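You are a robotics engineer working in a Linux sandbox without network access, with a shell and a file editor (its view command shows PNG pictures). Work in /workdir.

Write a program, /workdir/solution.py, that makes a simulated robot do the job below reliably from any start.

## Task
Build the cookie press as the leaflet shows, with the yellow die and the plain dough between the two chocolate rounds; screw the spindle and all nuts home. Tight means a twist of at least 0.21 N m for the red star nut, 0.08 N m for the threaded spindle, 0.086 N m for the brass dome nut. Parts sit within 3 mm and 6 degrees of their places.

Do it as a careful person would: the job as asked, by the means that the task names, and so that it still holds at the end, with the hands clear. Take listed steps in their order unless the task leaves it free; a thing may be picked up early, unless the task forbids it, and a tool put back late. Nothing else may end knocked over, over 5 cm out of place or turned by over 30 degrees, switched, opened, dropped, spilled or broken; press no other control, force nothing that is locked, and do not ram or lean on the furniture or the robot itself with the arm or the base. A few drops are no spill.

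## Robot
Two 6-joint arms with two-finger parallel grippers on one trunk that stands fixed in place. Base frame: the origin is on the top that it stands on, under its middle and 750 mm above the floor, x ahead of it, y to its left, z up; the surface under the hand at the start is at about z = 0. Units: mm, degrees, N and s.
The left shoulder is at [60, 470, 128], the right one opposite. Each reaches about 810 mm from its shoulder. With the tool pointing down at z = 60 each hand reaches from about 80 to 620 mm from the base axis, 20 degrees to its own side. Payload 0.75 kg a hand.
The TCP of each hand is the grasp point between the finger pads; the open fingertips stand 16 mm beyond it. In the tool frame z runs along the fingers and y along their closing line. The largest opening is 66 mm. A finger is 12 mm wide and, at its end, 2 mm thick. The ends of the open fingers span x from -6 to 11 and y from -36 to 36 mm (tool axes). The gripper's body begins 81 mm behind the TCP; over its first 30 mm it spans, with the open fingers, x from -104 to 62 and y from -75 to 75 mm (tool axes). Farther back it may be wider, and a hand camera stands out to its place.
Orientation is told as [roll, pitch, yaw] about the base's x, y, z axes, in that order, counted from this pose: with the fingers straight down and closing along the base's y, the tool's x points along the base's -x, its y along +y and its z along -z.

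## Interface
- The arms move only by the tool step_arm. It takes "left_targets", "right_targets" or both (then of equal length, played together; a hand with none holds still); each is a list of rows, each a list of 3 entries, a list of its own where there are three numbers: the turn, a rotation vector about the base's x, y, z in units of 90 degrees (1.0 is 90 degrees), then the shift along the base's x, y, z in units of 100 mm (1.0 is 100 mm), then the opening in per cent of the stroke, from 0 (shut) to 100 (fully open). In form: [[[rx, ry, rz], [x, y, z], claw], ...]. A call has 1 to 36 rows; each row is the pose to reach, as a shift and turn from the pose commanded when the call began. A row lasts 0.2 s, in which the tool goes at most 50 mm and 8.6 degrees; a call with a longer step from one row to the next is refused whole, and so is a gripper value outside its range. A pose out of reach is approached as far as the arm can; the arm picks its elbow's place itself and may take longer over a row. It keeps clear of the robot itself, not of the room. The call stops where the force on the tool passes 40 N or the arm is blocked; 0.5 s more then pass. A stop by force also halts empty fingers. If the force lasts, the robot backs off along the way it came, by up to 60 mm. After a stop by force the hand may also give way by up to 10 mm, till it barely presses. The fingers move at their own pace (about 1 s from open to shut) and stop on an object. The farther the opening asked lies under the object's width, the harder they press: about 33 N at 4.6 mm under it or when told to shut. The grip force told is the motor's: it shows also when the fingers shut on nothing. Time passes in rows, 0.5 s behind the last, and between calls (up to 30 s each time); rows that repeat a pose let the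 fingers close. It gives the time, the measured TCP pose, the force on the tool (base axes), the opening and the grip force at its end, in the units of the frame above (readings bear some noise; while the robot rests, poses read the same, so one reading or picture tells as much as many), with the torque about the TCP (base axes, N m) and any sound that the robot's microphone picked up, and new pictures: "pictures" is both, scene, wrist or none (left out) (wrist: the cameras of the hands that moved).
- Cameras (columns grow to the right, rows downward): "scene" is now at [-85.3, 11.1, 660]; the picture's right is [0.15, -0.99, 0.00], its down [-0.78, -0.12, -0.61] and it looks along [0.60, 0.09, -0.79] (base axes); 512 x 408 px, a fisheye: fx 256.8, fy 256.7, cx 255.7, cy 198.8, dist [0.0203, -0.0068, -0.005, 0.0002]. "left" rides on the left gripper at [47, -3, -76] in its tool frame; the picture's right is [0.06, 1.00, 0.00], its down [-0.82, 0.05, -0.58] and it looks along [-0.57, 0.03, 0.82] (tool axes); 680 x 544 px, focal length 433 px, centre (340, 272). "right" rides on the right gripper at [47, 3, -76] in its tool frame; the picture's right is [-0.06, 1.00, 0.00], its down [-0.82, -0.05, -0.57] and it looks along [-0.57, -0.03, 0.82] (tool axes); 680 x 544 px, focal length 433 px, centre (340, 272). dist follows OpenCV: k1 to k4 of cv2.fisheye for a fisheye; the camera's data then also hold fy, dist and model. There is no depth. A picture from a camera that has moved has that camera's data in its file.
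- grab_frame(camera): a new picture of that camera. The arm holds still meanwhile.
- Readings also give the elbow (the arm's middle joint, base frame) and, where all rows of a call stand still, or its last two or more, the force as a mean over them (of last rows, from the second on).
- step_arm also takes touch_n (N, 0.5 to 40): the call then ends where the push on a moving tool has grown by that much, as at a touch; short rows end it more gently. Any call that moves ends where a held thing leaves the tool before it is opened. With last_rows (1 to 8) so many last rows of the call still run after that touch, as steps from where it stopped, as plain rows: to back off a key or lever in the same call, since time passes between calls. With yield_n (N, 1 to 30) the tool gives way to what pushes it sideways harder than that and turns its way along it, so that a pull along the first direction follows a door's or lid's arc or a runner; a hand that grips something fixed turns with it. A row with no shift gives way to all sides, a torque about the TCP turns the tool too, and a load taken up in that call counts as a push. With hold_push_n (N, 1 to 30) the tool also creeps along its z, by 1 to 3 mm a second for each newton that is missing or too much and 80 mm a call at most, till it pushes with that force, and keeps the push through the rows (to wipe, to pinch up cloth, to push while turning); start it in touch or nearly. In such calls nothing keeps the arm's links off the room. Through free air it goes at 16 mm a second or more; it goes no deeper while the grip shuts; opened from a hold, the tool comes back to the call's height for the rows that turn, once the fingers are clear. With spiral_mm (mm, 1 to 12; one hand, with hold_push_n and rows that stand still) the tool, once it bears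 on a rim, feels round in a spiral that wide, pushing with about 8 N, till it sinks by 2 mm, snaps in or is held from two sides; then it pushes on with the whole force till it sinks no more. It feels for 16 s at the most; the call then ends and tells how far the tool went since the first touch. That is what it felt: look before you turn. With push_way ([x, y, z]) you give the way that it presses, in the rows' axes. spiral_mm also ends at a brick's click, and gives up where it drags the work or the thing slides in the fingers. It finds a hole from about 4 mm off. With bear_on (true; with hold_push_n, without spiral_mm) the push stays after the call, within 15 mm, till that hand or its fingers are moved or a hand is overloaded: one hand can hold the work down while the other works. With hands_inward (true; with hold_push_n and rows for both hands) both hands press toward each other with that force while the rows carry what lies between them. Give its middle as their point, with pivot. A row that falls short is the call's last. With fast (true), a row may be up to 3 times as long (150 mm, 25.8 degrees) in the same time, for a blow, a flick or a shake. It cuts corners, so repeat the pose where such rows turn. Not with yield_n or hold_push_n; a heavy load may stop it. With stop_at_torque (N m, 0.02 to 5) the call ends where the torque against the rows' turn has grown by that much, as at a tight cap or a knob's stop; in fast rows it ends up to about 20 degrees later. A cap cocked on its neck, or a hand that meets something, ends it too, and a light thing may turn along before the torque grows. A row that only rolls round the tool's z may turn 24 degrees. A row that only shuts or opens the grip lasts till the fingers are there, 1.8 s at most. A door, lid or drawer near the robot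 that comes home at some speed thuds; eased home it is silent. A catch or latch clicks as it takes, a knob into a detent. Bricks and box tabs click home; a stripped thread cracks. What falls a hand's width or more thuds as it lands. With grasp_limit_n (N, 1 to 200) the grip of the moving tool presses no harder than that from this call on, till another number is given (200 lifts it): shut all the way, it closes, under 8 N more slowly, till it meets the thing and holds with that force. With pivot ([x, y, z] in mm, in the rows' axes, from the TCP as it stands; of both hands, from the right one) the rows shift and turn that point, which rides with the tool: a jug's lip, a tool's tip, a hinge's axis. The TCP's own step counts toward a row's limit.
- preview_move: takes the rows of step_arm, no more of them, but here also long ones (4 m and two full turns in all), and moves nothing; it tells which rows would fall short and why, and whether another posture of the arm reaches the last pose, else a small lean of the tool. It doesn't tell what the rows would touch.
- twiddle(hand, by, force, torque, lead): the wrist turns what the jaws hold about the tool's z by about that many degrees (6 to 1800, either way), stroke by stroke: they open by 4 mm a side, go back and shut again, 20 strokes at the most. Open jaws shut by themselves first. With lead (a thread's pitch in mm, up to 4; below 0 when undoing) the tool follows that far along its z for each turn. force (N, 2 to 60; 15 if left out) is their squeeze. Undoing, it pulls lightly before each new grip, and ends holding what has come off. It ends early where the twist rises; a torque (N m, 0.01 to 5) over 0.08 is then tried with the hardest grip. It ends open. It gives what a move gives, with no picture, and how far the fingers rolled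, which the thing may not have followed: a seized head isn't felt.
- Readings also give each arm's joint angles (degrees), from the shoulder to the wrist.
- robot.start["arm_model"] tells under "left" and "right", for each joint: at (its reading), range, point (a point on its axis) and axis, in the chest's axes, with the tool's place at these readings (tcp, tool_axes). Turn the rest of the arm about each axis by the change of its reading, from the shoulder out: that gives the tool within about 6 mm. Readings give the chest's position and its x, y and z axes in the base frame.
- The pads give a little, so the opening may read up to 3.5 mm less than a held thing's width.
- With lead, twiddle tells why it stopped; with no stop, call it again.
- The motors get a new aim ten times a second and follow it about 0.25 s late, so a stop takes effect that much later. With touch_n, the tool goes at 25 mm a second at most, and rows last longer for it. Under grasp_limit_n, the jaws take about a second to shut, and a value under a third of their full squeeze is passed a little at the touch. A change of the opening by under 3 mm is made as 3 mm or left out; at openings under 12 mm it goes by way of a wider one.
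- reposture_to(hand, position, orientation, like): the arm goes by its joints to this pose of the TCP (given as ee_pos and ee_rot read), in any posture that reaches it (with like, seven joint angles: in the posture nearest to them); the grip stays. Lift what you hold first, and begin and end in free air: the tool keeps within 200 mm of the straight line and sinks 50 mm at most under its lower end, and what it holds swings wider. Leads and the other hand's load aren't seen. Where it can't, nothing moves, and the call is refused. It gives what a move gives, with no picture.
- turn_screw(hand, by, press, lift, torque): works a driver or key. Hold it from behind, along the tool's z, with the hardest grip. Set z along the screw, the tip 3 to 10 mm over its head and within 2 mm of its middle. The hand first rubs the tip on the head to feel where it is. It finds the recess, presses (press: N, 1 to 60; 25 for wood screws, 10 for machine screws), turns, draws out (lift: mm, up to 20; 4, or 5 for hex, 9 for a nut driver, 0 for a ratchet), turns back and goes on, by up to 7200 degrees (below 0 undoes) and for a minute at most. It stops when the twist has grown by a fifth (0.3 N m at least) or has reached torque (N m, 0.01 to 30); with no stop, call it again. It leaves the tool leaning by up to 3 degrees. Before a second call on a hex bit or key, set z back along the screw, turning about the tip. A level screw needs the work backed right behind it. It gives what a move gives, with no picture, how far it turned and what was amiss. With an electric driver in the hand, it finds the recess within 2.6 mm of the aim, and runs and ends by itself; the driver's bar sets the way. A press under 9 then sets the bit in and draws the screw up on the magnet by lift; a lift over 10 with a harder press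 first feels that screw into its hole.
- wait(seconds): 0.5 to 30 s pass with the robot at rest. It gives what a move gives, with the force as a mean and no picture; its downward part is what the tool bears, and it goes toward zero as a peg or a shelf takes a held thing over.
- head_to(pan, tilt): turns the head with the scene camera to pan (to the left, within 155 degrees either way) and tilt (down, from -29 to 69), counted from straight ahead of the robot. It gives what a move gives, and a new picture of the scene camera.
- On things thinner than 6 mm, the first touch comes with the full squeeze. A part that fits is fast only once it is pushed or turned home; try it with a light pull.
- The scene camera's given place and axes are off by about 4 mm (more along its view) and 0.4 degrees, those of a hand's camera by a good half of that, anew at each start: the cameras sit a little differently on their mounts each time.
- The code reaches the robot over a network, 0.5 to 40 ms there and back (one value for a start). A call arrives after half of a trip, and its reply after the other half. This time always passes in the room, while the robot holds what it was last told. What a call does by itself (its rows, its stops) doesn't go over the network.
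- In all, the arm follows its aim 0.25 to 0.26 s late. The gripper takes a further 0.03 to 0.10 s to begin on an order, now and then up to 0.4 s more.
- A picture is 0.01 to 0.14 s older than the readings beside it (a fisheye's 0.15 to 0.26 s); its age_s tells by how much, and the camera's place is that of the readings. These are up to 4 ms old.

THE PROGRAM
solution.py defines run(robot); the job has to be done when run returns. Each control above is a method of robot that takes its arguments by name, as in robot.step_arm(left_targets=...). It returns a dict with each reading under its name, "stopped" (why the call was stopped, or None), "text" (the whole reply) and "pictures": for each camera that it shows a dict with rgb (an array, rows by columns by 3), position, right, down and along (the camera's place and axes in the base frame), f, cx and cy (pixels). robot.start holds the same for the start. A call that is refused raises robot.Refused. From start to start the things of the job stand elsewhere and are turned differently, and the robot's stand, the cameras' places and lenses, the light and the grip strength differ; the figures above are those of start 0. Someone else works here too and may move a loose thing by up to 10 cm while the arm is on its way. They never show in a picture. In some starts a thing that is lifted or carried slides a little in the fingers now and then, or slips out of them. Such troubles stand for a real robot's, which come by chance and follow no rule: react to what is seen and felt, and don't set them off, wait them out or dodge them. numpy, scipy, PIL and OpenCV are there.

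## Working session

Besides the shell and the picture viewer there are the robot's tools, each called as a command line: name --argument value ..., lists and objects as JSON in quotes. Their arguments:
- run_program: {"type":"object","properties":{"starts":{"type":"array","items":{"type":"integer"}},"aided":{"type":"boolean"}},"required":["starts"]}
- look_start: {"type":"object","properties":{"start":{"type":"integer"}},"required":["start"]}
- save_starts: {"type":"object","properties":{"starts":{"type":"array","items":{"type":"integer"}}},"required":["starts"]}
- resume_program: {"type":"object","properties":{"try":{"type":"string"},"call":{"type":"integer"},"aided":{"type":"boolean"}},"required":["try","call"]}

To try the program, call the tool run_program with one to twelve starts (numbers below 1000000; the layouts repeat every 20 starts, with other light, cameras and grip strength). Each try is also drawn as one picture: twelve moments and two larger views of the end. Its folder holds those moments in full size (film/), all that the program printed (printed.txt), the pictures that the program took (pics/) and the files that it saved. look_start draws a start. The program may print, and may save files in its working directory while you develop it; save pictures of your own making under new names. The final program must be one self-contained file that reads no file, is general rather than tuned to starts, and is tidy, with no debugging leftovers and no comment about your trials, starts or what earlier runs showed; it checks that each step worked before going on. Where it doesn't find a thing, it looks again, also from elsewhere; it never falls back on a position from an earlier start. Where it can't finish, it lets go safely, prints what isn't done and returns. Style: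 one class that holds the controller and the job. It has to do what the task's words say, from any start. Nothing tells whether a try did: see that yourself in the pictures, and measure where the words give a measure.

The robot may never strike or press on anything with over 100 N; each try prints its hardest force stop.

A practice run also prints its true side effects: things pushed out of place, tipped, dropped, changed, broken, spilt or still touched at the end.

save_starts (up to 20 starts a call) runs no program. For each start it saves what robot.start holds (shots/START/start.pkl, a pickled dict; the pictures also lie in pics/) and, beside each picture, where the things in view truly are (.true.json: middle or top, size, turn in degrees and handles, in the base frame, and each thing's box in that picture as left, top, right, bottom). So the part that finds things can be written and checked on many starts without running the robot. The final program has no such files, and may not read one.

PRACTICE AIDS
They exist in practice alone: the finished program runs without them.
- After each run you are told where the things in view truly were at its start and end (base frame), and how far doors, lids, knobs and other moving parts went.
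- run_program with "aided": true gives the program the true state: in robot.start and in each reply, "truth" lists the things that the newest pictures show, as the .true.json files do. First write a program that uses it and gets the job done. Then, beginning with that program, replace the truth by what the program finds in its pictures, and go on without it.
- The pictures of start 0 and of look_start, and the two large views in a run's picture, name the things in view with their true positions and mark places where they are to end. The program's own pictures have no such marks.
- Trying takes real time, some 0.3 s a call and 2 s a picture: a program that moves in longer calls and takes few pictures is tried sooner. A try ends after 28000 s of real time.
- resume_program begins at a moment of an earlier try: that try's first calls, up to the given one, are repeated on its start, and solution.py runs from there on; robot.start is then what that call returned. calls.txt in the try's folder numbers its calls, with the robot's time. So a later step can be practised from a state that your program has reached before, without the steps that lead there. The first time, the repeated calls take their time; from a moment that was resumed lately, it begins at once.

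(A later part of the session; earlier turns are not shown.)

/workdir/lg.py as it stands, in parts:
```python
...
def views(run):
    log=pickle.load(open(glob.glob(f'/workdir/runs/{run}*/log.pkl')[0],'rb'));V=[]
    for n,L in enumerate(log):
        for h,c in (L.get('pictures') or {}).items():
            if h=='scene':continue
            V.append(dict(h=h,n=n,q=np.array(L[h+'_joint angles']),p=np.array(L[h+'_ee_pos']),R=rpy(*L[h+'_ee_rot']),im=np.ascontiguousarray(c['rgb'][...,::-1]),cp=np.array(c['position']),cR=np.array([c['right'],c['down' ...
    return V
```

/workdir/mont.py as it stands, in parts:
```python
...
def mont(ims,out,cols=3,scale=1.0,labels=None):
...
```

```bash
cd /workdir && cat /tmp/dims.py /tmp/opt.py lg.py mont.py; cat ba0.py ba1.py
```

```text
import sys;sys.path.insert(0,'/workdir')
import pickle
from mont import mont
for f in('10_geom','20_parts','30_vision'): exec(open(f'/workdir/src/{f}.py').read())
np.set_printoptions(suppress=True,precision=2,linewidth=200)
V0,_=pickle.load(open('/tmp/ba004.pkl','rb'))
V=[]
for v in V0:
    w=Record(camera=pose(v['tcp'],v['tcR']),focal=433.4+v['intr'][0],centre=np.array([339.5,271.5])+v['intr'][1:3],im=v['im'],hand=v['h'])
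    w.lab=cv2.cvtColor(v['im'].astype('f4')/255,cv2.COLOR_BGR2Lab);w.free=np.ones((544,680),'u1')
    for s in(1,-1): cv2.fillConvexPoly(w.free,cv2.convexHull(project(w,carry(pose(v['tp'],v['tR']),finger_corners(66,s))).astype('i4')),0)
    w.free=cv2.erode(w.free,np.ones((21,21)),borderValue=0);V.append(w)
M={
'base':(lambda h,rd,ri,ro,rh,px,rc,hc,rp,hp,rt:[solid(oblong(180,115),0,h,rounding=(rd,rd)),solid(ro,h,h+rh,holes=bore(ri),rounding=(0,.8))]+[s for x in(px,-px) for s in(solid(rc,h,hc,x,rounding=(0,.6)),solid(rp,hc,hp,x,rounding=(0,.6)),solid(rt,hp,202,x,rounding=(0,.8)))],dict(h=14,rd=3,ri=30.5,ro=33.5,rh=3,px=62,rc=9,hc=54,rp=6,hp=174,rt=4.6),(383,96,0,-152)),
'cradle':(lambda r,px,rh:[solid(oblong(158,58),0,10,holes=[(0,0,r),(px,0,rh),(-px,0,rh)],rounding=(.2,.2))],dict(r=25.5,px=62,rh=6.5),(307,380,10,87)),
'bridge':(lambda h,px,rh,rb,ri:[solid(oblong(158,32),0,h,holes=[(px,0,rh),(-px,0,rh)],rounding=(.2,.2)),solid(rb,h,20,holes=bore(ri),rounding=(0,.8))],dict(h=14,px=62,rh=5.8,rb=12.5,ri=7),(393,392,10,-90)),
'cup':(lambda rs,hs,ri,hl,rl:[solid(rs,0,hl,holes=bore(rl)),solid(28,hs,30,holes=bore(ri))],dict(rs=24.5,hs=8,ri=23.7,hl=12,rl=18),(389,-71,10,0)),
'dish':(lambda ri,hb:[solid(29,0,16,holes=bore(ri)),solid(ri,0,hb,rounding=(0,0))],dict(ri=26,hb=3),(311,-70,10,0)),
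'die':(lambda a,r:[solid(22.5,0,9,holes=[(x,y,r) for x,y in circle(a,6)])],dict(a=11,r=3.8),(310,-214,10,-90)),
'piston':(lambda h,r:[solid(19,0,h),solid(r,h,26,rounding=(0,.8))],dict(h=10,r=7),(441,-218,10,0)),
'choc':(lambda c:[solid(18,0,22,rounding=(c,c))],dict(c=1.5),(376,-156,10,0)),
'barrel':(lambda r:[solid(22.5,0,80,holes=bore(r),rounding=(.3,.3))],dict(r=20),(466,-147,10,0)),
'dome':(lambda r,h,c:[solid(r,0,h,rounding=(.8,c))],dict(r=12,h=22,c=8),(488,-269,10,0)),
'spacer':(lambda r:[solid(9,0,110,holes=bore(r),rounding=(.5,.5))],dict(r=6.5),(480,450,10,0)),
'wheel':(lambda ri,rh,r:[solid(29,0,12,holes=bore(ri)),solid(rh,0,12,holes=bore(r))],dict(ri=24,rh=10,r=4.5),(470,267,10,0)),
'holder':(lambda r,h,ri:[solid(r,0,h,holes=bore(ri),rounding=(0,.8))],dict(r=13,h=26,ri=7),(478,332,10,0)),
'nut':(lambda R,r:[solid(circle(R,6),0,17,holes=bore(r),rounding=(.3,.3))],dict(R=15.5,r=4.8),(404,257,10,-146)),
}
def draw(v,form,at,S=330):
    e=visible_edges(v,form,at);c=(e.pixels.min(0)+e.pixels.max(0))/2;k=S/(np.ptp(e.pixels,axis=0).max()+16)
    im=cv2.warpAffine(v.im,np.c_[-k*np.eye(2),S/2+k*c],(S,S),flags=cv2.INTER_CUBIC)
    for p,o in zip(S/2-(e.pixels-c)*k,e.outline): cv2.circle(im,(p*16).astype(int),12,(255,0,255) if o else (0,0,255),-1,cv2.LINE_AA,4)
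    return im
if __name__=='__main__':
  ims=[];lab=[]
  for n,(f,d,p) in M.items():
    form=shape(f(**d),colour='clear' if n=='barrel' else '');at=pose(p[:3],turn(Z*p[3]))
    c=sorted([(norm(v.camera[:3,3]-p[:3]),i) for i,v in enumerate(V) if visible_edges(v,form,at).share>(.6 if n=='base' else .9)])
    for _,i in c[:2]:
        a=fit([V[i]],form,at,at,[3,3,1,.2,.2,1],reaches=(12,8,5,3,2,2));print(n,i,offset(a,at))
        ims.append(draw(V[i],form,a));lab.append(f'{n} {i}')
  mont(ims,'/workdir/v/a.png',6,1,lab)
exec(open('/workdir/src/10_geom.py').read())
np.set_printoptions(suppress=True,precision=2,linewidth=200)
rng=np.random.default_rng(1)
MOUNT=pose([47,-3,-76],turn([-28.1,-26.5,83.6]))
def pts(cy):
    s=rng.uniform(20,300,60);return np.c_[510+s*.6,cy+rng.uniform(-210,210,60),s*.8]
P=pts(0)
def jac(q):
    T,pt,ax=chain('left',q);c=T@MOUNT;g=weight_torques('left',q)
    Yc=carry(inverse(c),P);uv=Yc[:,:2]/Yc[:,2:]*433+[340,272]
    vis=(Yc[:,2]>100)&(Yc[:,2]<520)&(uv>0).all(1)&(uv<[680,544]).all(1)&((uv[:,1]<150+0.3*abs(uv[:,0]-340)-45)|(abs(uv[:,0]-340)<130+(uv[:,1]-200)*.33))
    vis&=unit(c[:3,3]-P)@[-.8,0,.6]>.6
    D=np.zeros((len(P),2,3));D[:,0,0]=D[:,1,1]=433/Yc[:,2];D[:,:,2]=-433*Yc[:,:2]/Yc[:,2:]**2;D=D@c[:3,:3].T*vis[:,None,None]
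    Jq=np.stack([-np.einsum('nij,nj->ni',D,np.cross(ax[j],P-pt[j])) for j in range(6)],2)*np.pi/180
    JX=np.zeros((len(P),2,len(P),3));JX[np.arange(len(P)),:,np.arange(len(P))]=D
    J=np.concatenate([Jq,Jq*g,-D@T[:3,:3],JX.reshape(len(P),2,-1)],2).reshape(2*len(P),-1)/.3;Jd=Jq.reshape(-1,6)/.3
    B=J.T@Jd;return J.T@J-B@np.linalg.solve(Jd.T@Jd+np.eye(6)/.05**2,B.T),vis.sum()
W=[]
for p,y in(([145,60,60],-45),([145,60,240],-45),([350,350,30],0),([450,200,30],-60),([450,500,30],40)):
    q=joints_for('left',tool_pose(p,0,0,y));T,pt,ax=chain('left',q);g=weight_torques('left',q)
    J=np.r_[np.cross(ax,T[:3,3]-pt).T*np.array([[.4],[.4],[1]]),ax.T[:2]*200]*np.pi/180;W.append(np.c_[J,J*g])
W=np.vstack(W)
C=[]
while len(C)<500:
    p=[rng.integers(14,46)*10,rng.integers(12,56)*10,rng.integers(18,40)*10];o=[rng.integers(-4,5)*10,rng.integers(-5,4)*10,rng.integers(-12,7)*10]
    if p[1]<400 and p[2]<260:continue
    T=tool_pose(p,*o);q=joints_for('left',T)
    if joint_room(q)<8 or q[4]<30:continue
    H,n=jac(q)
    if n>=14:C.append((p,o,H,n,q))
H=np.diag(np.r_[np.ones(6)/2.**2,1/np.array([.01,.1,.2,.5,.5,.5])**2,np.ones(3)/.4**2,np.ones(P.size)*1e-4])
def cost(H): return np.sqrt(np.diag(W@np.linalg.solve(H,np.eye(len(H))[:,:12])[:12]@W.T))
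for k in range(10):
    c=min(C,key=lambda c:(cost(H+c[2])**2).sum());H=H+c[2];print(c[0],c[1],c[3],c[4].round(),cost(H).reshape(-1,5).mean(0))
import pickle,glob,sys,numpy as np,cv2
sys.path.insert(0,'/workdir/exp')
from kin import *
from mont import mont
np.set_printoptions(suppress=True,precision=2,linewidth=200)
def views(run):
    log=pickle.load(open(glob.glob(f'/workdir/runs/{run}*/log.pkl')[0],'rb'));V=[]
    for n,L in enumerate(log):
        for h,c in (L.get('pictures') or {}).items():
            if h=='scene':continue
            V.append(dict(h=h,n=n,q=np.array(L[h+'_joint angles']),p=np.array(L[h+'_ee_pos']),R=rpy(*L[h+'_ee_rot']),im=np.ascontiguousarray(c['rgb'][...,::-1]),cp=np.array(c['position']),cR=np.array([c['right'],c['down'],c['along']]).T,w=L[h+'_gripper_width'],F=np.array(L[h+'_ft_force']),T=np.array(L[h+'_ft_torque']),truth=L.get('truth')))
    return V
import sys,cv2,numpy as np
def mont(ims,out,cols=3,scale=1.0,labels=None):
    H=max(i.shape[0] for i in ims);W=max(i.shape[1] for i in ims)
    o=[]
    for k,i in enumerate(ims):
        if i.ndim==2: i=cv2.cvtColor(i,cv2.COLOR_GRAY2BGR)
        c=np.zeros((H,W,3),np.uint8);c[:i.shape[0],:i.shape[1]]=i
        if scale!=1: c=cv2.resize(c,None,fx=scale,fy=scale,interpolation=cv2.INTER_AREA if scale<1 else cv2.INTER_CUBIC)
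        if labels: cv2.putText(c,str(labels[k]),(4,16),0,0.5,(0,0,0),3);cv2.putText(c,str(labels[k]),(4,16),0,0.5,(0,255,255),1)
        o.append(c)
    cols=min(cols,len(o))
    while len(o)%cols:o.append(o[0]*0)
    cv2.imwrite(out,np.vstack([np.hstack(o[i:i+cols]) for i in range(0,len(o),cols)]))
if __name__=='__main__':
    out,cols,scale=sys.argv[1],int(sys.argv[2]),float(sys.argv[3])
    fs=sys.argv[4:]
    mont([cv2.imread(f) for f in fs],out,cols,scale,[f.split('/')[-1][:-4] for f in fs])
from lg import *
import scipy.sparse as sp, scipy.sparse.linalg as spl
F=433.4;C=np.array([339.5,271.5])
def feats(v):
    g=cv2.cvtColor(v['im'],cv2.COLOR_BGR2GRAY)
    m=np.full(g.shape,255,np.uint8)
    dx=0 if v['h']=='left' else 4
    cv2.fillPoly(m,[np.array([[0,195],[205,145],[220,230],[120,544],[0,544]]),np.array([[680,195],[495,160],[478,215],[615,544],[680,544]])],0)
    k,d=cv2.SIFT_create(1500,contrastThreshold=0.02).detectAndCompute(g,m)
    return np.array([x.pt for x in k])-0.25,d
def tracks(V):
    Fs=[feats(v) for v in V]
    par={}
    def find(a):
        while par.setdefault(a,a)!=a:
            par[a]=par[par[a]];a=par[a]
        return a
    bf=cv2.BFMatcher()
    for i in range(len(V)):
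        for j in range(i):
            if Fs[i][1] is None or Fs[j][1] is None or min(len(Fs[i][1]),len(Fs[j][1]))<8: continue
            m=[a for a,b in bf.knnMatch(Fs[i][1],Fs[j][1],k=2) if a.distance<0.75*b.distance]
            if len(m)<8:continue
            ia=np.array([a.queryIdx for a in m]);ib=np.array([a.trainIdx for a in m])
            a=np.c_[(Fs[i][0][ia]-C)/F,np.ones(len(m))];b=np.c_[(Fs[j][0][ib]-C)/F,np.ones(len(m))]
            da=a@V[i]['cR'].T;db=b@V[j]['cR'].T
            def hit(v,d):
                t=-(v['cp'][2]-15)/np.minimum(d[:,2],-1e-3)
                n=np.array([-.8,0,.6]);t2=((np.array([535,0,0])-v['cp'])@n)/np.minimum(d@n,-1e-3)
                X2=v['cp']+t2[:,None]*d
                return np.where(((t2<t)&(X2[:,1]>-130)&(X2[:,1]<330))[:,None],X2,v['cp']+t[:,None]*d)
            k=np.linalg.norm(hit(V[i],da)-hit(V[j],db),axis=1)<45
            if k.sum()<10:continue
            E,inl=cv2.findEssentialMat(a[k,:2],b[k,:2],np.eye(3),cv2.RANSAC,0.999,1/F)
            if inl is None or inl.sum()<10:continue
            for x,y in zip(ia[k][inl[:,0]>0],ib[k][inl[:,0]>0]): par[find((i,x))]=find((j,y))
    T={}
    for a in list(par): T.setdefault(find(a),[]).append(a)
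    T=[t for t in T.values() if len(t)>=3 and len(set(i for i,_ in t))==len(t)]
    ci=np.array([i for t in T for i,_ in t]);pi=np.array([n for n,t in enumerate(T) for _ in t]);uv=np.array([Fs[i][0][k] for t in T for i,k in t])
    X=np.array([hit(V[t[0][0]],(np.r_[(Fs[t[0][0]][0][t[0][1]]-C)/F,1]@V[t[0][0]]['cR'].T)[None])[0] for t in T])
    return ci,pi,uv,X
if __name__=='__main__':
    V=views('004')[:64]
    ci,pi,uv,X=tracks(V);print(len(X),np.bincount(ci))
    pickle.dump((ci,pi,uv,X),open('/tmp/tr.pkl','wb'))
from ba0 import *
def chain(h,q6,dq):
    s=SG[h];a=np.array([s*q6[0],q6[1],q6[3]-90,s*q6[4],q6[5],s*q6[6]])+dq
    P=[];A=[];p=sh(h);R=np.eye(3)
    for k,(rot,ax,l) in enumerate(((Rz,2,[0,0,0]),(Ry,1,[59.55,0,300]),(Ry,1,[200,0,0]),(Rx,0,[100,0,0]),(Ry,1,[0,0,0]),(Rx,0,[LT,0,0]))):
        P.append(p);A.append(R[:,ax]);R=R@rot(a[k]);p=p+R@l
    return p,R@RT,np.array(P),np.array(A)
def grav(h,q):
    p,R,P,A=chain(h,q,0)
    ms=[(0.8,P[1]+(P[2]-P[1])*.7,1),(0.35,P[2]+(P[3]-P[2])*.5,2),(0.4,P[3]+(P[4]-P[3])*.5,3),(0.75,p-R[:,2]*115-R[:,0]*12,5)]
    t=np.zeros(6)
    for m,c,k in ms:
        for j in range(k+1): t[j]+=A[j]@np.cross(c-P[j],[0,0,-9.81*m])/1000
    return t
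def skew(v):
    z=np.zeros(len(v));return np.stack([z,-v[:,2],v[:,1],v[:,2],z,-v[:,0],-v[:,1],v[:,0],z],1).reshape(-1,3,3)
def solve(V,ci,pi,uv,X,sd=0.3,it=25):
    nv=len(V);NP=22;hs=np.array([v['h']=='right' for v in V]).astype(int)
    M={h:np.median([np.r_[v['R'].T@(v['cp']-v['p']),Rot.from_matrix(v['R'].T@v['cR']).as_rotvec()] for v in V if v['h']==h],0) for h in SG}
    G=[grav(v['h'],v['q']) for v in V]
    sig=np.r_[np.tile(np.r_[[2.]*6,[.01,.3,.5,3,3,3],[2]*3,[.3]*3,5,3,3,.02],2),np.tile(np.ones(6)*sd,nv)]
    x=np.zeros(len(sig));X=X.copy()
    for k in range(it):
        r=np.zeros((len(ci),2));JX=np.zeros((len(ci),2,3));Jc=np.zeros((len(ci),2,NP+6));cols=np.zeros((len(ci),NP+6),int)
        for i,v in enumerate(V):
            a=x[hs[i]*NP:][:NP];d=x[2*NP+6*i:][:6];m=ci==i
            p,R,P,A=chain(v['h'],v['q'],a[:6]+a[6:12]*G[i]+d)
            cp=p+R@(M[v['h']][:3]+a[12:15]);cR=R@Rot.from_rotvec(a[15:18],degrees=True).as_matrix()@Rot.from_rotvec(M[v['h']][3:]).as_matrix()
            v['tp'],v['tR'],v['tcp'],v['tcR'],v['d'],v['intr']=p,R,cp,cR,d,a[18:]
            Y=(X[pi[m]]-cp)@cR;n=Y[:,:2]/Y[:,2:];f=F+a[18];r2=(n**2).sum(1,keepdims=True)
            r[m]=f*n*(1+a[21]*r2)+C+a[19:21]-uv[m]
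            D=np.zeros((m.sum(),2,3));D[:,0,0]=D[:,1,1]=f/Y[:,2];D[:,:,2]=-f*n/Y[:,2:];D=D@cR.T;JX[m]=D
            Jq=np.stack([-np.einsum('nij,nj->ni',D,np.cross(A[j],X[pi[m]]-P[j])) for j in range(6)],2)*np.pi/180
            Jc[m]=np.concatenate([Jq,Jq*G[i],-D@R,D@skew(X[pi[m]]-cp)@R*np.pi/180,n[:,:,None],np.tile(np.eye(2),(m.sum(),1,1)),(f*n*r2)[:,:,None],Jq],2)
            cols[m]=np.r_[hs[i]*NP+np.arange(NP),2*NP+6*i+np.arange(6)]
        e=np.linalg.norm(r,axis=1);s=max(0.6,20*0.6**k);w=1/np.sqrt(1+(e/s)**2)/max(.5,s/3)
        N=len(ci);rows=np.arange(2*N).reshape(N,2,1)
        cc=np.concatenate([cols,len(x)+3*pi[:,None]+np.arange(3)],1)[:,None,:];JJ=np.concatenate([Jc,JX],2)*w[:,None,None]
        J=sp.csr_matrix((JJ.ravel(),(np.broadcast_to(rows,JJ.shape).ravel(),np.broadcast_to(cc,JJ.shape).ravel())),shape=(2*N,len(x)+X.size))
        H=(J.T@J+sp.diags(np.r_[1/sig**2,np.full(X.size,1e-3)])).tocsc();g=J.T@(r*w[:,None]).ravel();g[:len(x)]+=x/sig**2
        dx=-spl.spsolve(H,g);x+=dx[:len(x)];X+=dx[len(x):].reshape(-1,3)
    print('median err',np.median(e))
    for h in(0,1):
        a=x[h*NP:][:NP];print('off',a[:6],'sag',a[6:12],'mount',a[12:18],'intr',a[18:21],round(a[21],4))
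    return x,X,e
if __name__=='__main__':
    V=views('004')[:64];ci,pi,uv,X=pickle.load(open('/tmp/tr.pkl','rb'))
    x,X,e=solve(V,ci,pi,uv,X)
    for h in SG:
        S=[v for i,v in enumerate(V) if v['h']==h and (e[ci==i]<1).sum()>50]
        print(h,'dev std',np.std([v['d'] for v in S],0))
        for v in S[::1]: print(v['n'],v['p'].round(),'dev',v['d'],'dp',(v['tp']-v['p']).round(1),'dR',Rot.from_matrix(v['tR']@v['R'].T).as_rotvec(degrees=True).round(1))
    pickle.dump((V,X),open('/tmp/ba004.pkl','wb'))
```

```bash
cd /workdir && cat exp/base.py exp/dry.py; ls shots/0 shots/0/pics; cat shots/0/pics/*scene*.true.json | head -c 5000
```

```text
class B:
    def __init__(s,robot):
        s.r=robot; s.last=robot.start; s.log=[dict(s.last,cmd=None)]
        s.p={h:np.array(s.last[h+'_ee_pos'],float) for h in('left','right')}
        s.R={h:rpy(*s.last[h+'_ee_rot']) for h in('left','right')}
        s.c={h:100. for h in('left','right')}
    def rows(s,h,p,R,c=None,v=40,w=8):
        c=s.c[h] if c is None else c
        d=np.array(p,float)-s.p[h]; rv=Rot.from_matrix(R@s.R[h].T).as_rotvec(degrees=True)
        n=int(max(1,np.ceil(np.linalg.norm(d)/v),np.ceil(np.linalg.norm(rv)/w)))
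        q=np.array(s.last[h+'_joint angles'])
        for k in range(1,n+1):
            q2=ik(h,s.p[h]+d*k/n,Rot.from_rotvec(rv*k/n,degrees=True).as_matrix()@s.R[h],q)
            if not ok(q2) or np.abs(q2-q).max()>40:
                print('UNREACHABLE',h,p,k,n,q2); return None
            q=q2
        return [[list(rv*k/n/90),list(d*k/n/100),c] for k in range(1,n+1)]
    def go(s,h,p=None,R=None,c=None,v=40,w=8,hold=0,**k):
        p=s.p[h] if p is None else p
        R=s.R[h] if R is None else R
        rows=s.rows(h,p,R,c,v,w)
        if rows is None: return None
        rows+=[rows[-1]]*hold
        s.last=s.r.step_arm(**{h+'_targets':rows},**k)
        s.p[h]=np.array(p,float); s.R[h]=R; s.c[h]=rows[-1][2]
        L=s.last
        print(h,'cmd',np.round(p,1),np.round(Rot.from_matrix(R@R0).as_euler('xyz',degrees=True),1),'got',L[h+'_ee_pos'],L[h+'_ee_rot'],'F',L[h+'_ft_force'],'q',L[h+'_joint angles'],'w',L[h+'_gripper_width'],L[h+'_finger_force'],L['stopped'],L['time_s'])
        s.extra(L)
        s.log.append(dict(L,cmd=(h,s.p[h].copy(),R.copy())))
        if L['stopped']: s.sync(h)
        return L
    def extra(s,L):
        for k,v in L.items():
            if not any(k.startswith(x) for x in('left_','right_','chest','head','time_s','text','stop','pictures','truth','left joints allow','right joints allow')): print('   ##',k,':',v)
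    def sync(s,h):
        s.p[h]=np.array(s.last[h+'_ee_pos'],float);s.R[h]=rpy(*s.last[h+'_ee_rot'])
    def save(s): pickle.dump(s.log,open('log.pkl','wb'))
import sys,pickle,numpy as np
sys.path.insert(0,'/workdir');sys.path.insert(0,'/workdir/exp')
import solution as S
from kin import *
class Fake:
    def __init__(s,n):
        s.start=pickle.load(open(f'/workdir/shots/{n}/start.pkl','rb'));s.L=dict(s.start)
    def step_arm(s,**k):
        L=dict(s.L)
        for h in('left','right'):
            if h+'_targets' in k:
                r=k[h+'_targets'][-1]; assert len(k[h+'_targets'])<=36
                p=np.array(L[h+'_ee_pos'])+100*np.array(r[1]);R=Rot.from_rotvec(90*np.array(r[0]),degrees=True).as_matrix()@rpy(*L[h+'_ee_rot'])
                L[h+'_ee_pos']=p.round(1).tolist();L[h+'_ee_rot']=Rot.from_matrix(R@R0).as_euler('xyz',degrees=True).round(1).tolist()
                L[h+'_joint angles']=ik(h,p,R,np.array(L[h+'_joint angles'])).round(0).tolist()
        s.L=L;return L
    def __getattr__(s,n): return lambda **k:s.L
import os;os.chdir('/tmp')
S.run(Fake(int(sys.argv[1])))
shots/0:
pics
start.pkl

shots/0/pics:
000_left.json
000_left.png
000_left.true.json
000_right.json
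000_right.png
000_right.true.json
000_scene.json
000_scene.png
000_scene.true.json
{"time_s": 0.0, "things": [{"name": "cookie press base", "centre": [383.0, 96.0, 101.0], "size": [180.0, 115.0, 202.0], "yaw": -152.0, "tilt": 0, "foot_top_z": [0.0, 202.0], "box": [226, 143, 279, 233]}, {"name": "drip dish", "centre": [311.0, -70.0, 18.0], "size": [58.0, 58.0, 16.0], "yaw": -90.0, "tilt": 0, "foot_top_z": [10.0, 26.0], "box": [294, 219, 314, 239]}, {"name": "cradle plate", "centre": [307.0, 380.0, 15.0], "size": [158.0, 58.0, 10.0], "yaw": 87.0, "tilt": 0, "foot_top_z": [10.0, 20.0], "box": [134, 200, 184, 225]}, {"name": "brass die cup", "centre": [389.0, -71.0, 25.0], "size": [56.0, 56.0, 30.0], "yaw": -90.0, "tilt": 0, "foot_top_z": [10.0, 40.0], "box": [295, 196, 315, 215]}, {"name": "yellow flower die", "centre": [310.0, -214.0, 15.0], "size": [45.0, 45.0, 9.0], "yaw": -90.0, "tilt": 0, "foot_top_z": [10.0, 19.0], "box": [343, 228, 358, 243]}, {"name": "clear press barrel", "centre": [466.0, -147.0, 50.0], "size": [45.0, 45.0, 80.0], "yaw": -128.0, "tilt": 0, "foot_top_z": [10.0, 90.0], "box": [321, 171, 339, 196]}, {"name": "chocolate dough round", "centre": [376.0, -156.0, 21.0], "size": [36.0, 36.0, 22.0], "yaw": -68.0, "tilt": 0, "foot_top_z": [10.0, 32.0], "box": [326, 208, 338, 220]}, {"name": "plain dough round", "centre": [388.0, -215.0, 21.0], "size": [36.0, 36.0, 22.0], "yaw": -90.0, "tilt": 0, "foot_top_z": [10.0, 32.0], "box": [344, 206, 356, 219]}, {"name": "chocolate dough round", "centre": [387.0, -287.0, 21.0], "size": [36.0, 36.0, 22.0], "yaw": -90.0, "tilt": 0, "foot_top_z": [10.0, 32.0], "box": [365, 208, 377, 222]}, {"name": "white piston", "centre": [441.0, -218.0, 23.0], "size": [38.0, 38.0, 26.0], "yaw": 93.0, "tilt": 0, "foot_top_z": [10.0, 36.0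], "box": [344, 195, 355, 206]}, {"name": "spacer tube", "centre": [480.0, 450.0, 65.0], "size": [18.0, 18.0, 110.0], "yaw": -90.0, "tilt": 0, "foot_top_z": [10.0, 120.0], "box": [148, 147, 162, 173]}, {"name": "spacer tube", "centre": [480.0, 395.0, 65.0], "size": [18.0, 18.0, 110.0], "yaw": -90.0, "tilt": 0, "foot_top_z": [10.0, 120.0], "box": [162, 147, 176, 174]}, {"name": "press bridge", "centre": [393.0, 392.0, 20.0], "size": [158.0, 32.0, 20.0], "yaw": -90.0, "tilt": 0, "foot_top_z": [10.0, 30.0], "box": [142, 182, 188, 198]}, {"name": "black hand grip", "centre": [470.0, 267.0, 16.0], "size": [58.0, 58.0, 12.0], "yaw": -90.0, "tilt": 0, "foot_top_z": [10.0, 22.0], "box": [196, 170, 214, 184]}, {"name": "red star nut", "centre": [310.0, 263.0, 19.0], "size": [32.0, 28.0, 17.0], "yaw": -90.0, "tilt": 0, "foot_top_z": [10.0, 27.0], "box": [188, 209, 198, 220]}, {"name": "red star nut", "centre": [404.0, 257.0, 19.0], "size": [32.0, 28.0, 17.0], "yaw": -146.0, "tilt": 0, "foot_top_z": [10.0, 27.0], "box": [197, 186, 207, 196]}]}
```

View /workdir/start0/pics/000_scene.png

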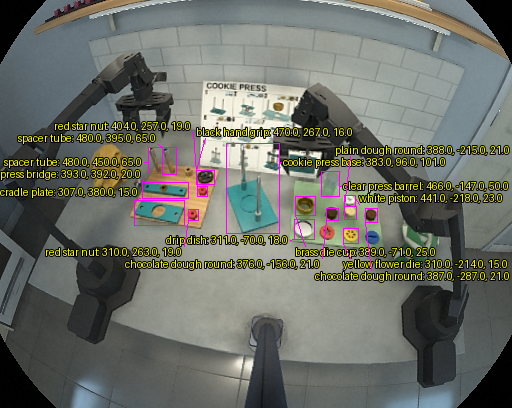

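```bash
cd /workdir && python -c "
from lg import *
V=views('004')
for i,v in enumerate(V): print(i,v['h'][0],v['p'].round(),end=' | ')
mont([V[i]['im'] for i in range(0,72,6)],'v/a.png',4,0.7,list(range(0,72,6)))
"; cat solution.py | tail -50
```

```text
0 r [350. -41. 221.] | 1 l [392. 359. 268.] | 2 r [ 300. -250.  226.] | 3 l [422. 341. 288.] | 4 l [491. 193. 284.] | 5 l [510.  91. 269.] | 6 l [500.  23. 262.] | 7 l [542. 200. 238.] | 8 l [547. 206. 160.] | 9 l [537. 199. 256.] | 10 l [425. 337. 286.] | 11 l [399. 400. 203.] | 12 l [398. 400. 202.] | 13 l [395. 401. 200.] | 14 l [396. 402. 199.] | 15 l [400. 401. 199.] | 16 l [400. 401. 198.] | 17 l [398. 401. 198.] | 18 l [400. 399. 198.] | 19 l [302. 400. 201.] | 20 l [298. 302. 161.] | 21 l [298. 304. 104.] | 22 l [246. 254. 103.] | 23 l [248. 250. 249.] | 24 l [201. 101. 246.] | 25 l [202.   2. 236.] | 26 l [202.  -1. 141.] | 27 l [200.   3.  92.] | 28 l [198.   2. 147.] | 29 l [201. 144. 198.] | 30 l [251. 401. 205.] | 31 l [250. 401. 204.] | 32 l [247. 402. 250.] | 33 r [ 445. -149.  220.] | 34 r [530. -63. 228.] | 35 r [530. -62. 145.] | 36 r [ 449. -148.  216.] | 37 r [ 381. -199.  181.] | 38 r [ 378. -202.  182.] | 39 r [ 376. -203.  184.] | 40 r [ 378. -204.  184.] | 41 r [ 380. -200.  179.] | 42 r [ 380. -202.  180.] | 43 r [ 378. -204.  183.] | 44 r [ 379. -200.  180.] | 45 r [ 300. -203.  161.] | 46 r [ 296. -202.  104.] | 47 r [ 298. -204.   74.] | 48 r [ 377. -223.   86.] | 49 r [ 434. -273.   86.] | 50 r [ 434. -273.  116.] | 51 r [ 367. -113.  115.] | 52 r [298. -85.  79.] | 53 r [ 247. -250.  105.] | 54 r [ 247. -253.  251.] | 55 r [ 199. -104.  253.] | 56 r [201.  -2. 243.] | 57 r [200.  -1. 146.] | 58 r [201.  -4.  98.] | 59 r [197.  -5. 152.] | 60 r [ 199. -147.  203.] | 61 r [ 250. -300.  207.]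 | 62 r [ 248. -304.  207.] | 63 r [ 248. -303.  253.] | 64 r [ 180. -100.  209.] | 65 r [ 180. -101.  208.] | 66 r [ 180. -101.  208.] | 67 r [ 179. -101.  207.] | 68 r [ 180. -101.  207.] | 69 l [178. 134. 121.] | 70 r [ 180. -101.  207.] | 71 r [ 180. -101.  206.] | 72 r [ 180. -102.  206.] | 73 r [ 180. -102.  206.] | 74 r [ 179. -101.  206.] |         L=s.last
        print(h,'cmd',np.round(p,1),np.round(Rot.from_matrix(R@R0).as_euler('xyz',degrees=True),1),'got',L[h+'_ee_pos'],L[h+'_ee_rot'],'F',L[h+'_ft_force'],'q',L[h+'_joint angles'],'w',L[h+'_gripper_width'],L[h+'_finger_force'],L['stopped'],L['time_s'])
        s.extra(L)
        s.log.append(dict(L,cmd=(h,s.p[h].copy(),R.copy())))
        if L['stopped']: s.sync(h)
        return L
    def extra(s,L):
        for k,v in L.items():
            if not any(k.startswith(x) for x in('left_','right_','chest','head','time_s','text','stop','pictures','truth','left joints allow','right joints allow')): print('   ##',k,':',v)
    def sync(s,h):
        s.p[h]=np.array(s.last[h+'_ee_pos'],float);s.R[h]=rpy(*s.last[h+'_ee_rot'])
    def save(s): pickle.dump(s.log,open('log.pkl','wb'))
import io,contextlib
def run(robot):
    b=B(robot)
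    base=[t for t in robot.start['truth'] if 'base' in t['name']][0]
    with contextlib.redirect_stdout(io.StringIO()):
        b.go('right',[250,-300,250],rpy(0,0,0))
        b.go('left',[250,300,250],rpy(0,0,0))
        for h,p,y in(('left',[150,60,240],-40),('right',[250,-250,150],40)):
            b.go(h,p,rpy(0,0,y))
            for _ in range(3): b.go(h)
            q0=ik(h,p,rpy(0,0,y))
            seq=np.r_[np.arange(0.25,2.1,.25),np.arange(1.75,-2.1,-.25),np.arange(-1.75,1.1,.25)]
            for d in seq:
                b.go(h,*fk(h,q0+d*np.array([1,1,0,-1,1,1,1])))
            b.go(h,p,rpy(0,0,y))
            for d in np.r_[np.arange(-3,-31,-3),np.arange(-27,1,3)]: b.go(h,np.array(p)+[0,0,d])
            b.go(h,hold=25);b.go(h,hold=25)
    print('n',len(b.log))
    b.go('right',[250,-300,250],rpy(0,0,0))
    c=np.array(base['centre']);u=Rz(base['yaw'])[:,0]*62
    post=min((c+u,c-u),key=lambda p:np.linalg.norm(p-sh('left')))
    b.go('left',[250,300,270],rpy(0,-20,-45))
    d=post-sh('left');yaw=np.degrees(np.arctan2(d[1],d[0]));R=rpy(0,-60,yaw)
    post[2]=75
    b.go('left',post-Rz(yaw)[:,0]*60+[0,0,120],R,pictures='wrist')
    b.go('left',post-Rz(yaw)[:,0]*50,R,pictures='wrist')
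    b.go('left',post,R,v=10,pictures='wrist',touch_n=15)
    b.go('left',c=0,pictures='wrist')
    for k in range(6):
        L=b.go('left',b.p['left']+[-20,0,0],v=8);print([t for t in L['truth'] if 'base' in t['name']])
    L=b.go('left',pictures='both');print([t for t in L['truth'] if 'base' in t['name']])
    for k in range(6):
        L=b.go('left',b.p['left']+[0,0,5],v=8)
    L=b.go('left',pictures='both');print([t for t in L['truth'] if 'base' in t['name']])
    b.go('left',b.p['left']+[0,0,-30],v=4)
    b.go('left',c=100)
    b.go('left',b.p['left']-Rz(yaw)[:,0]*60,pictures='both')
    b.save()
```

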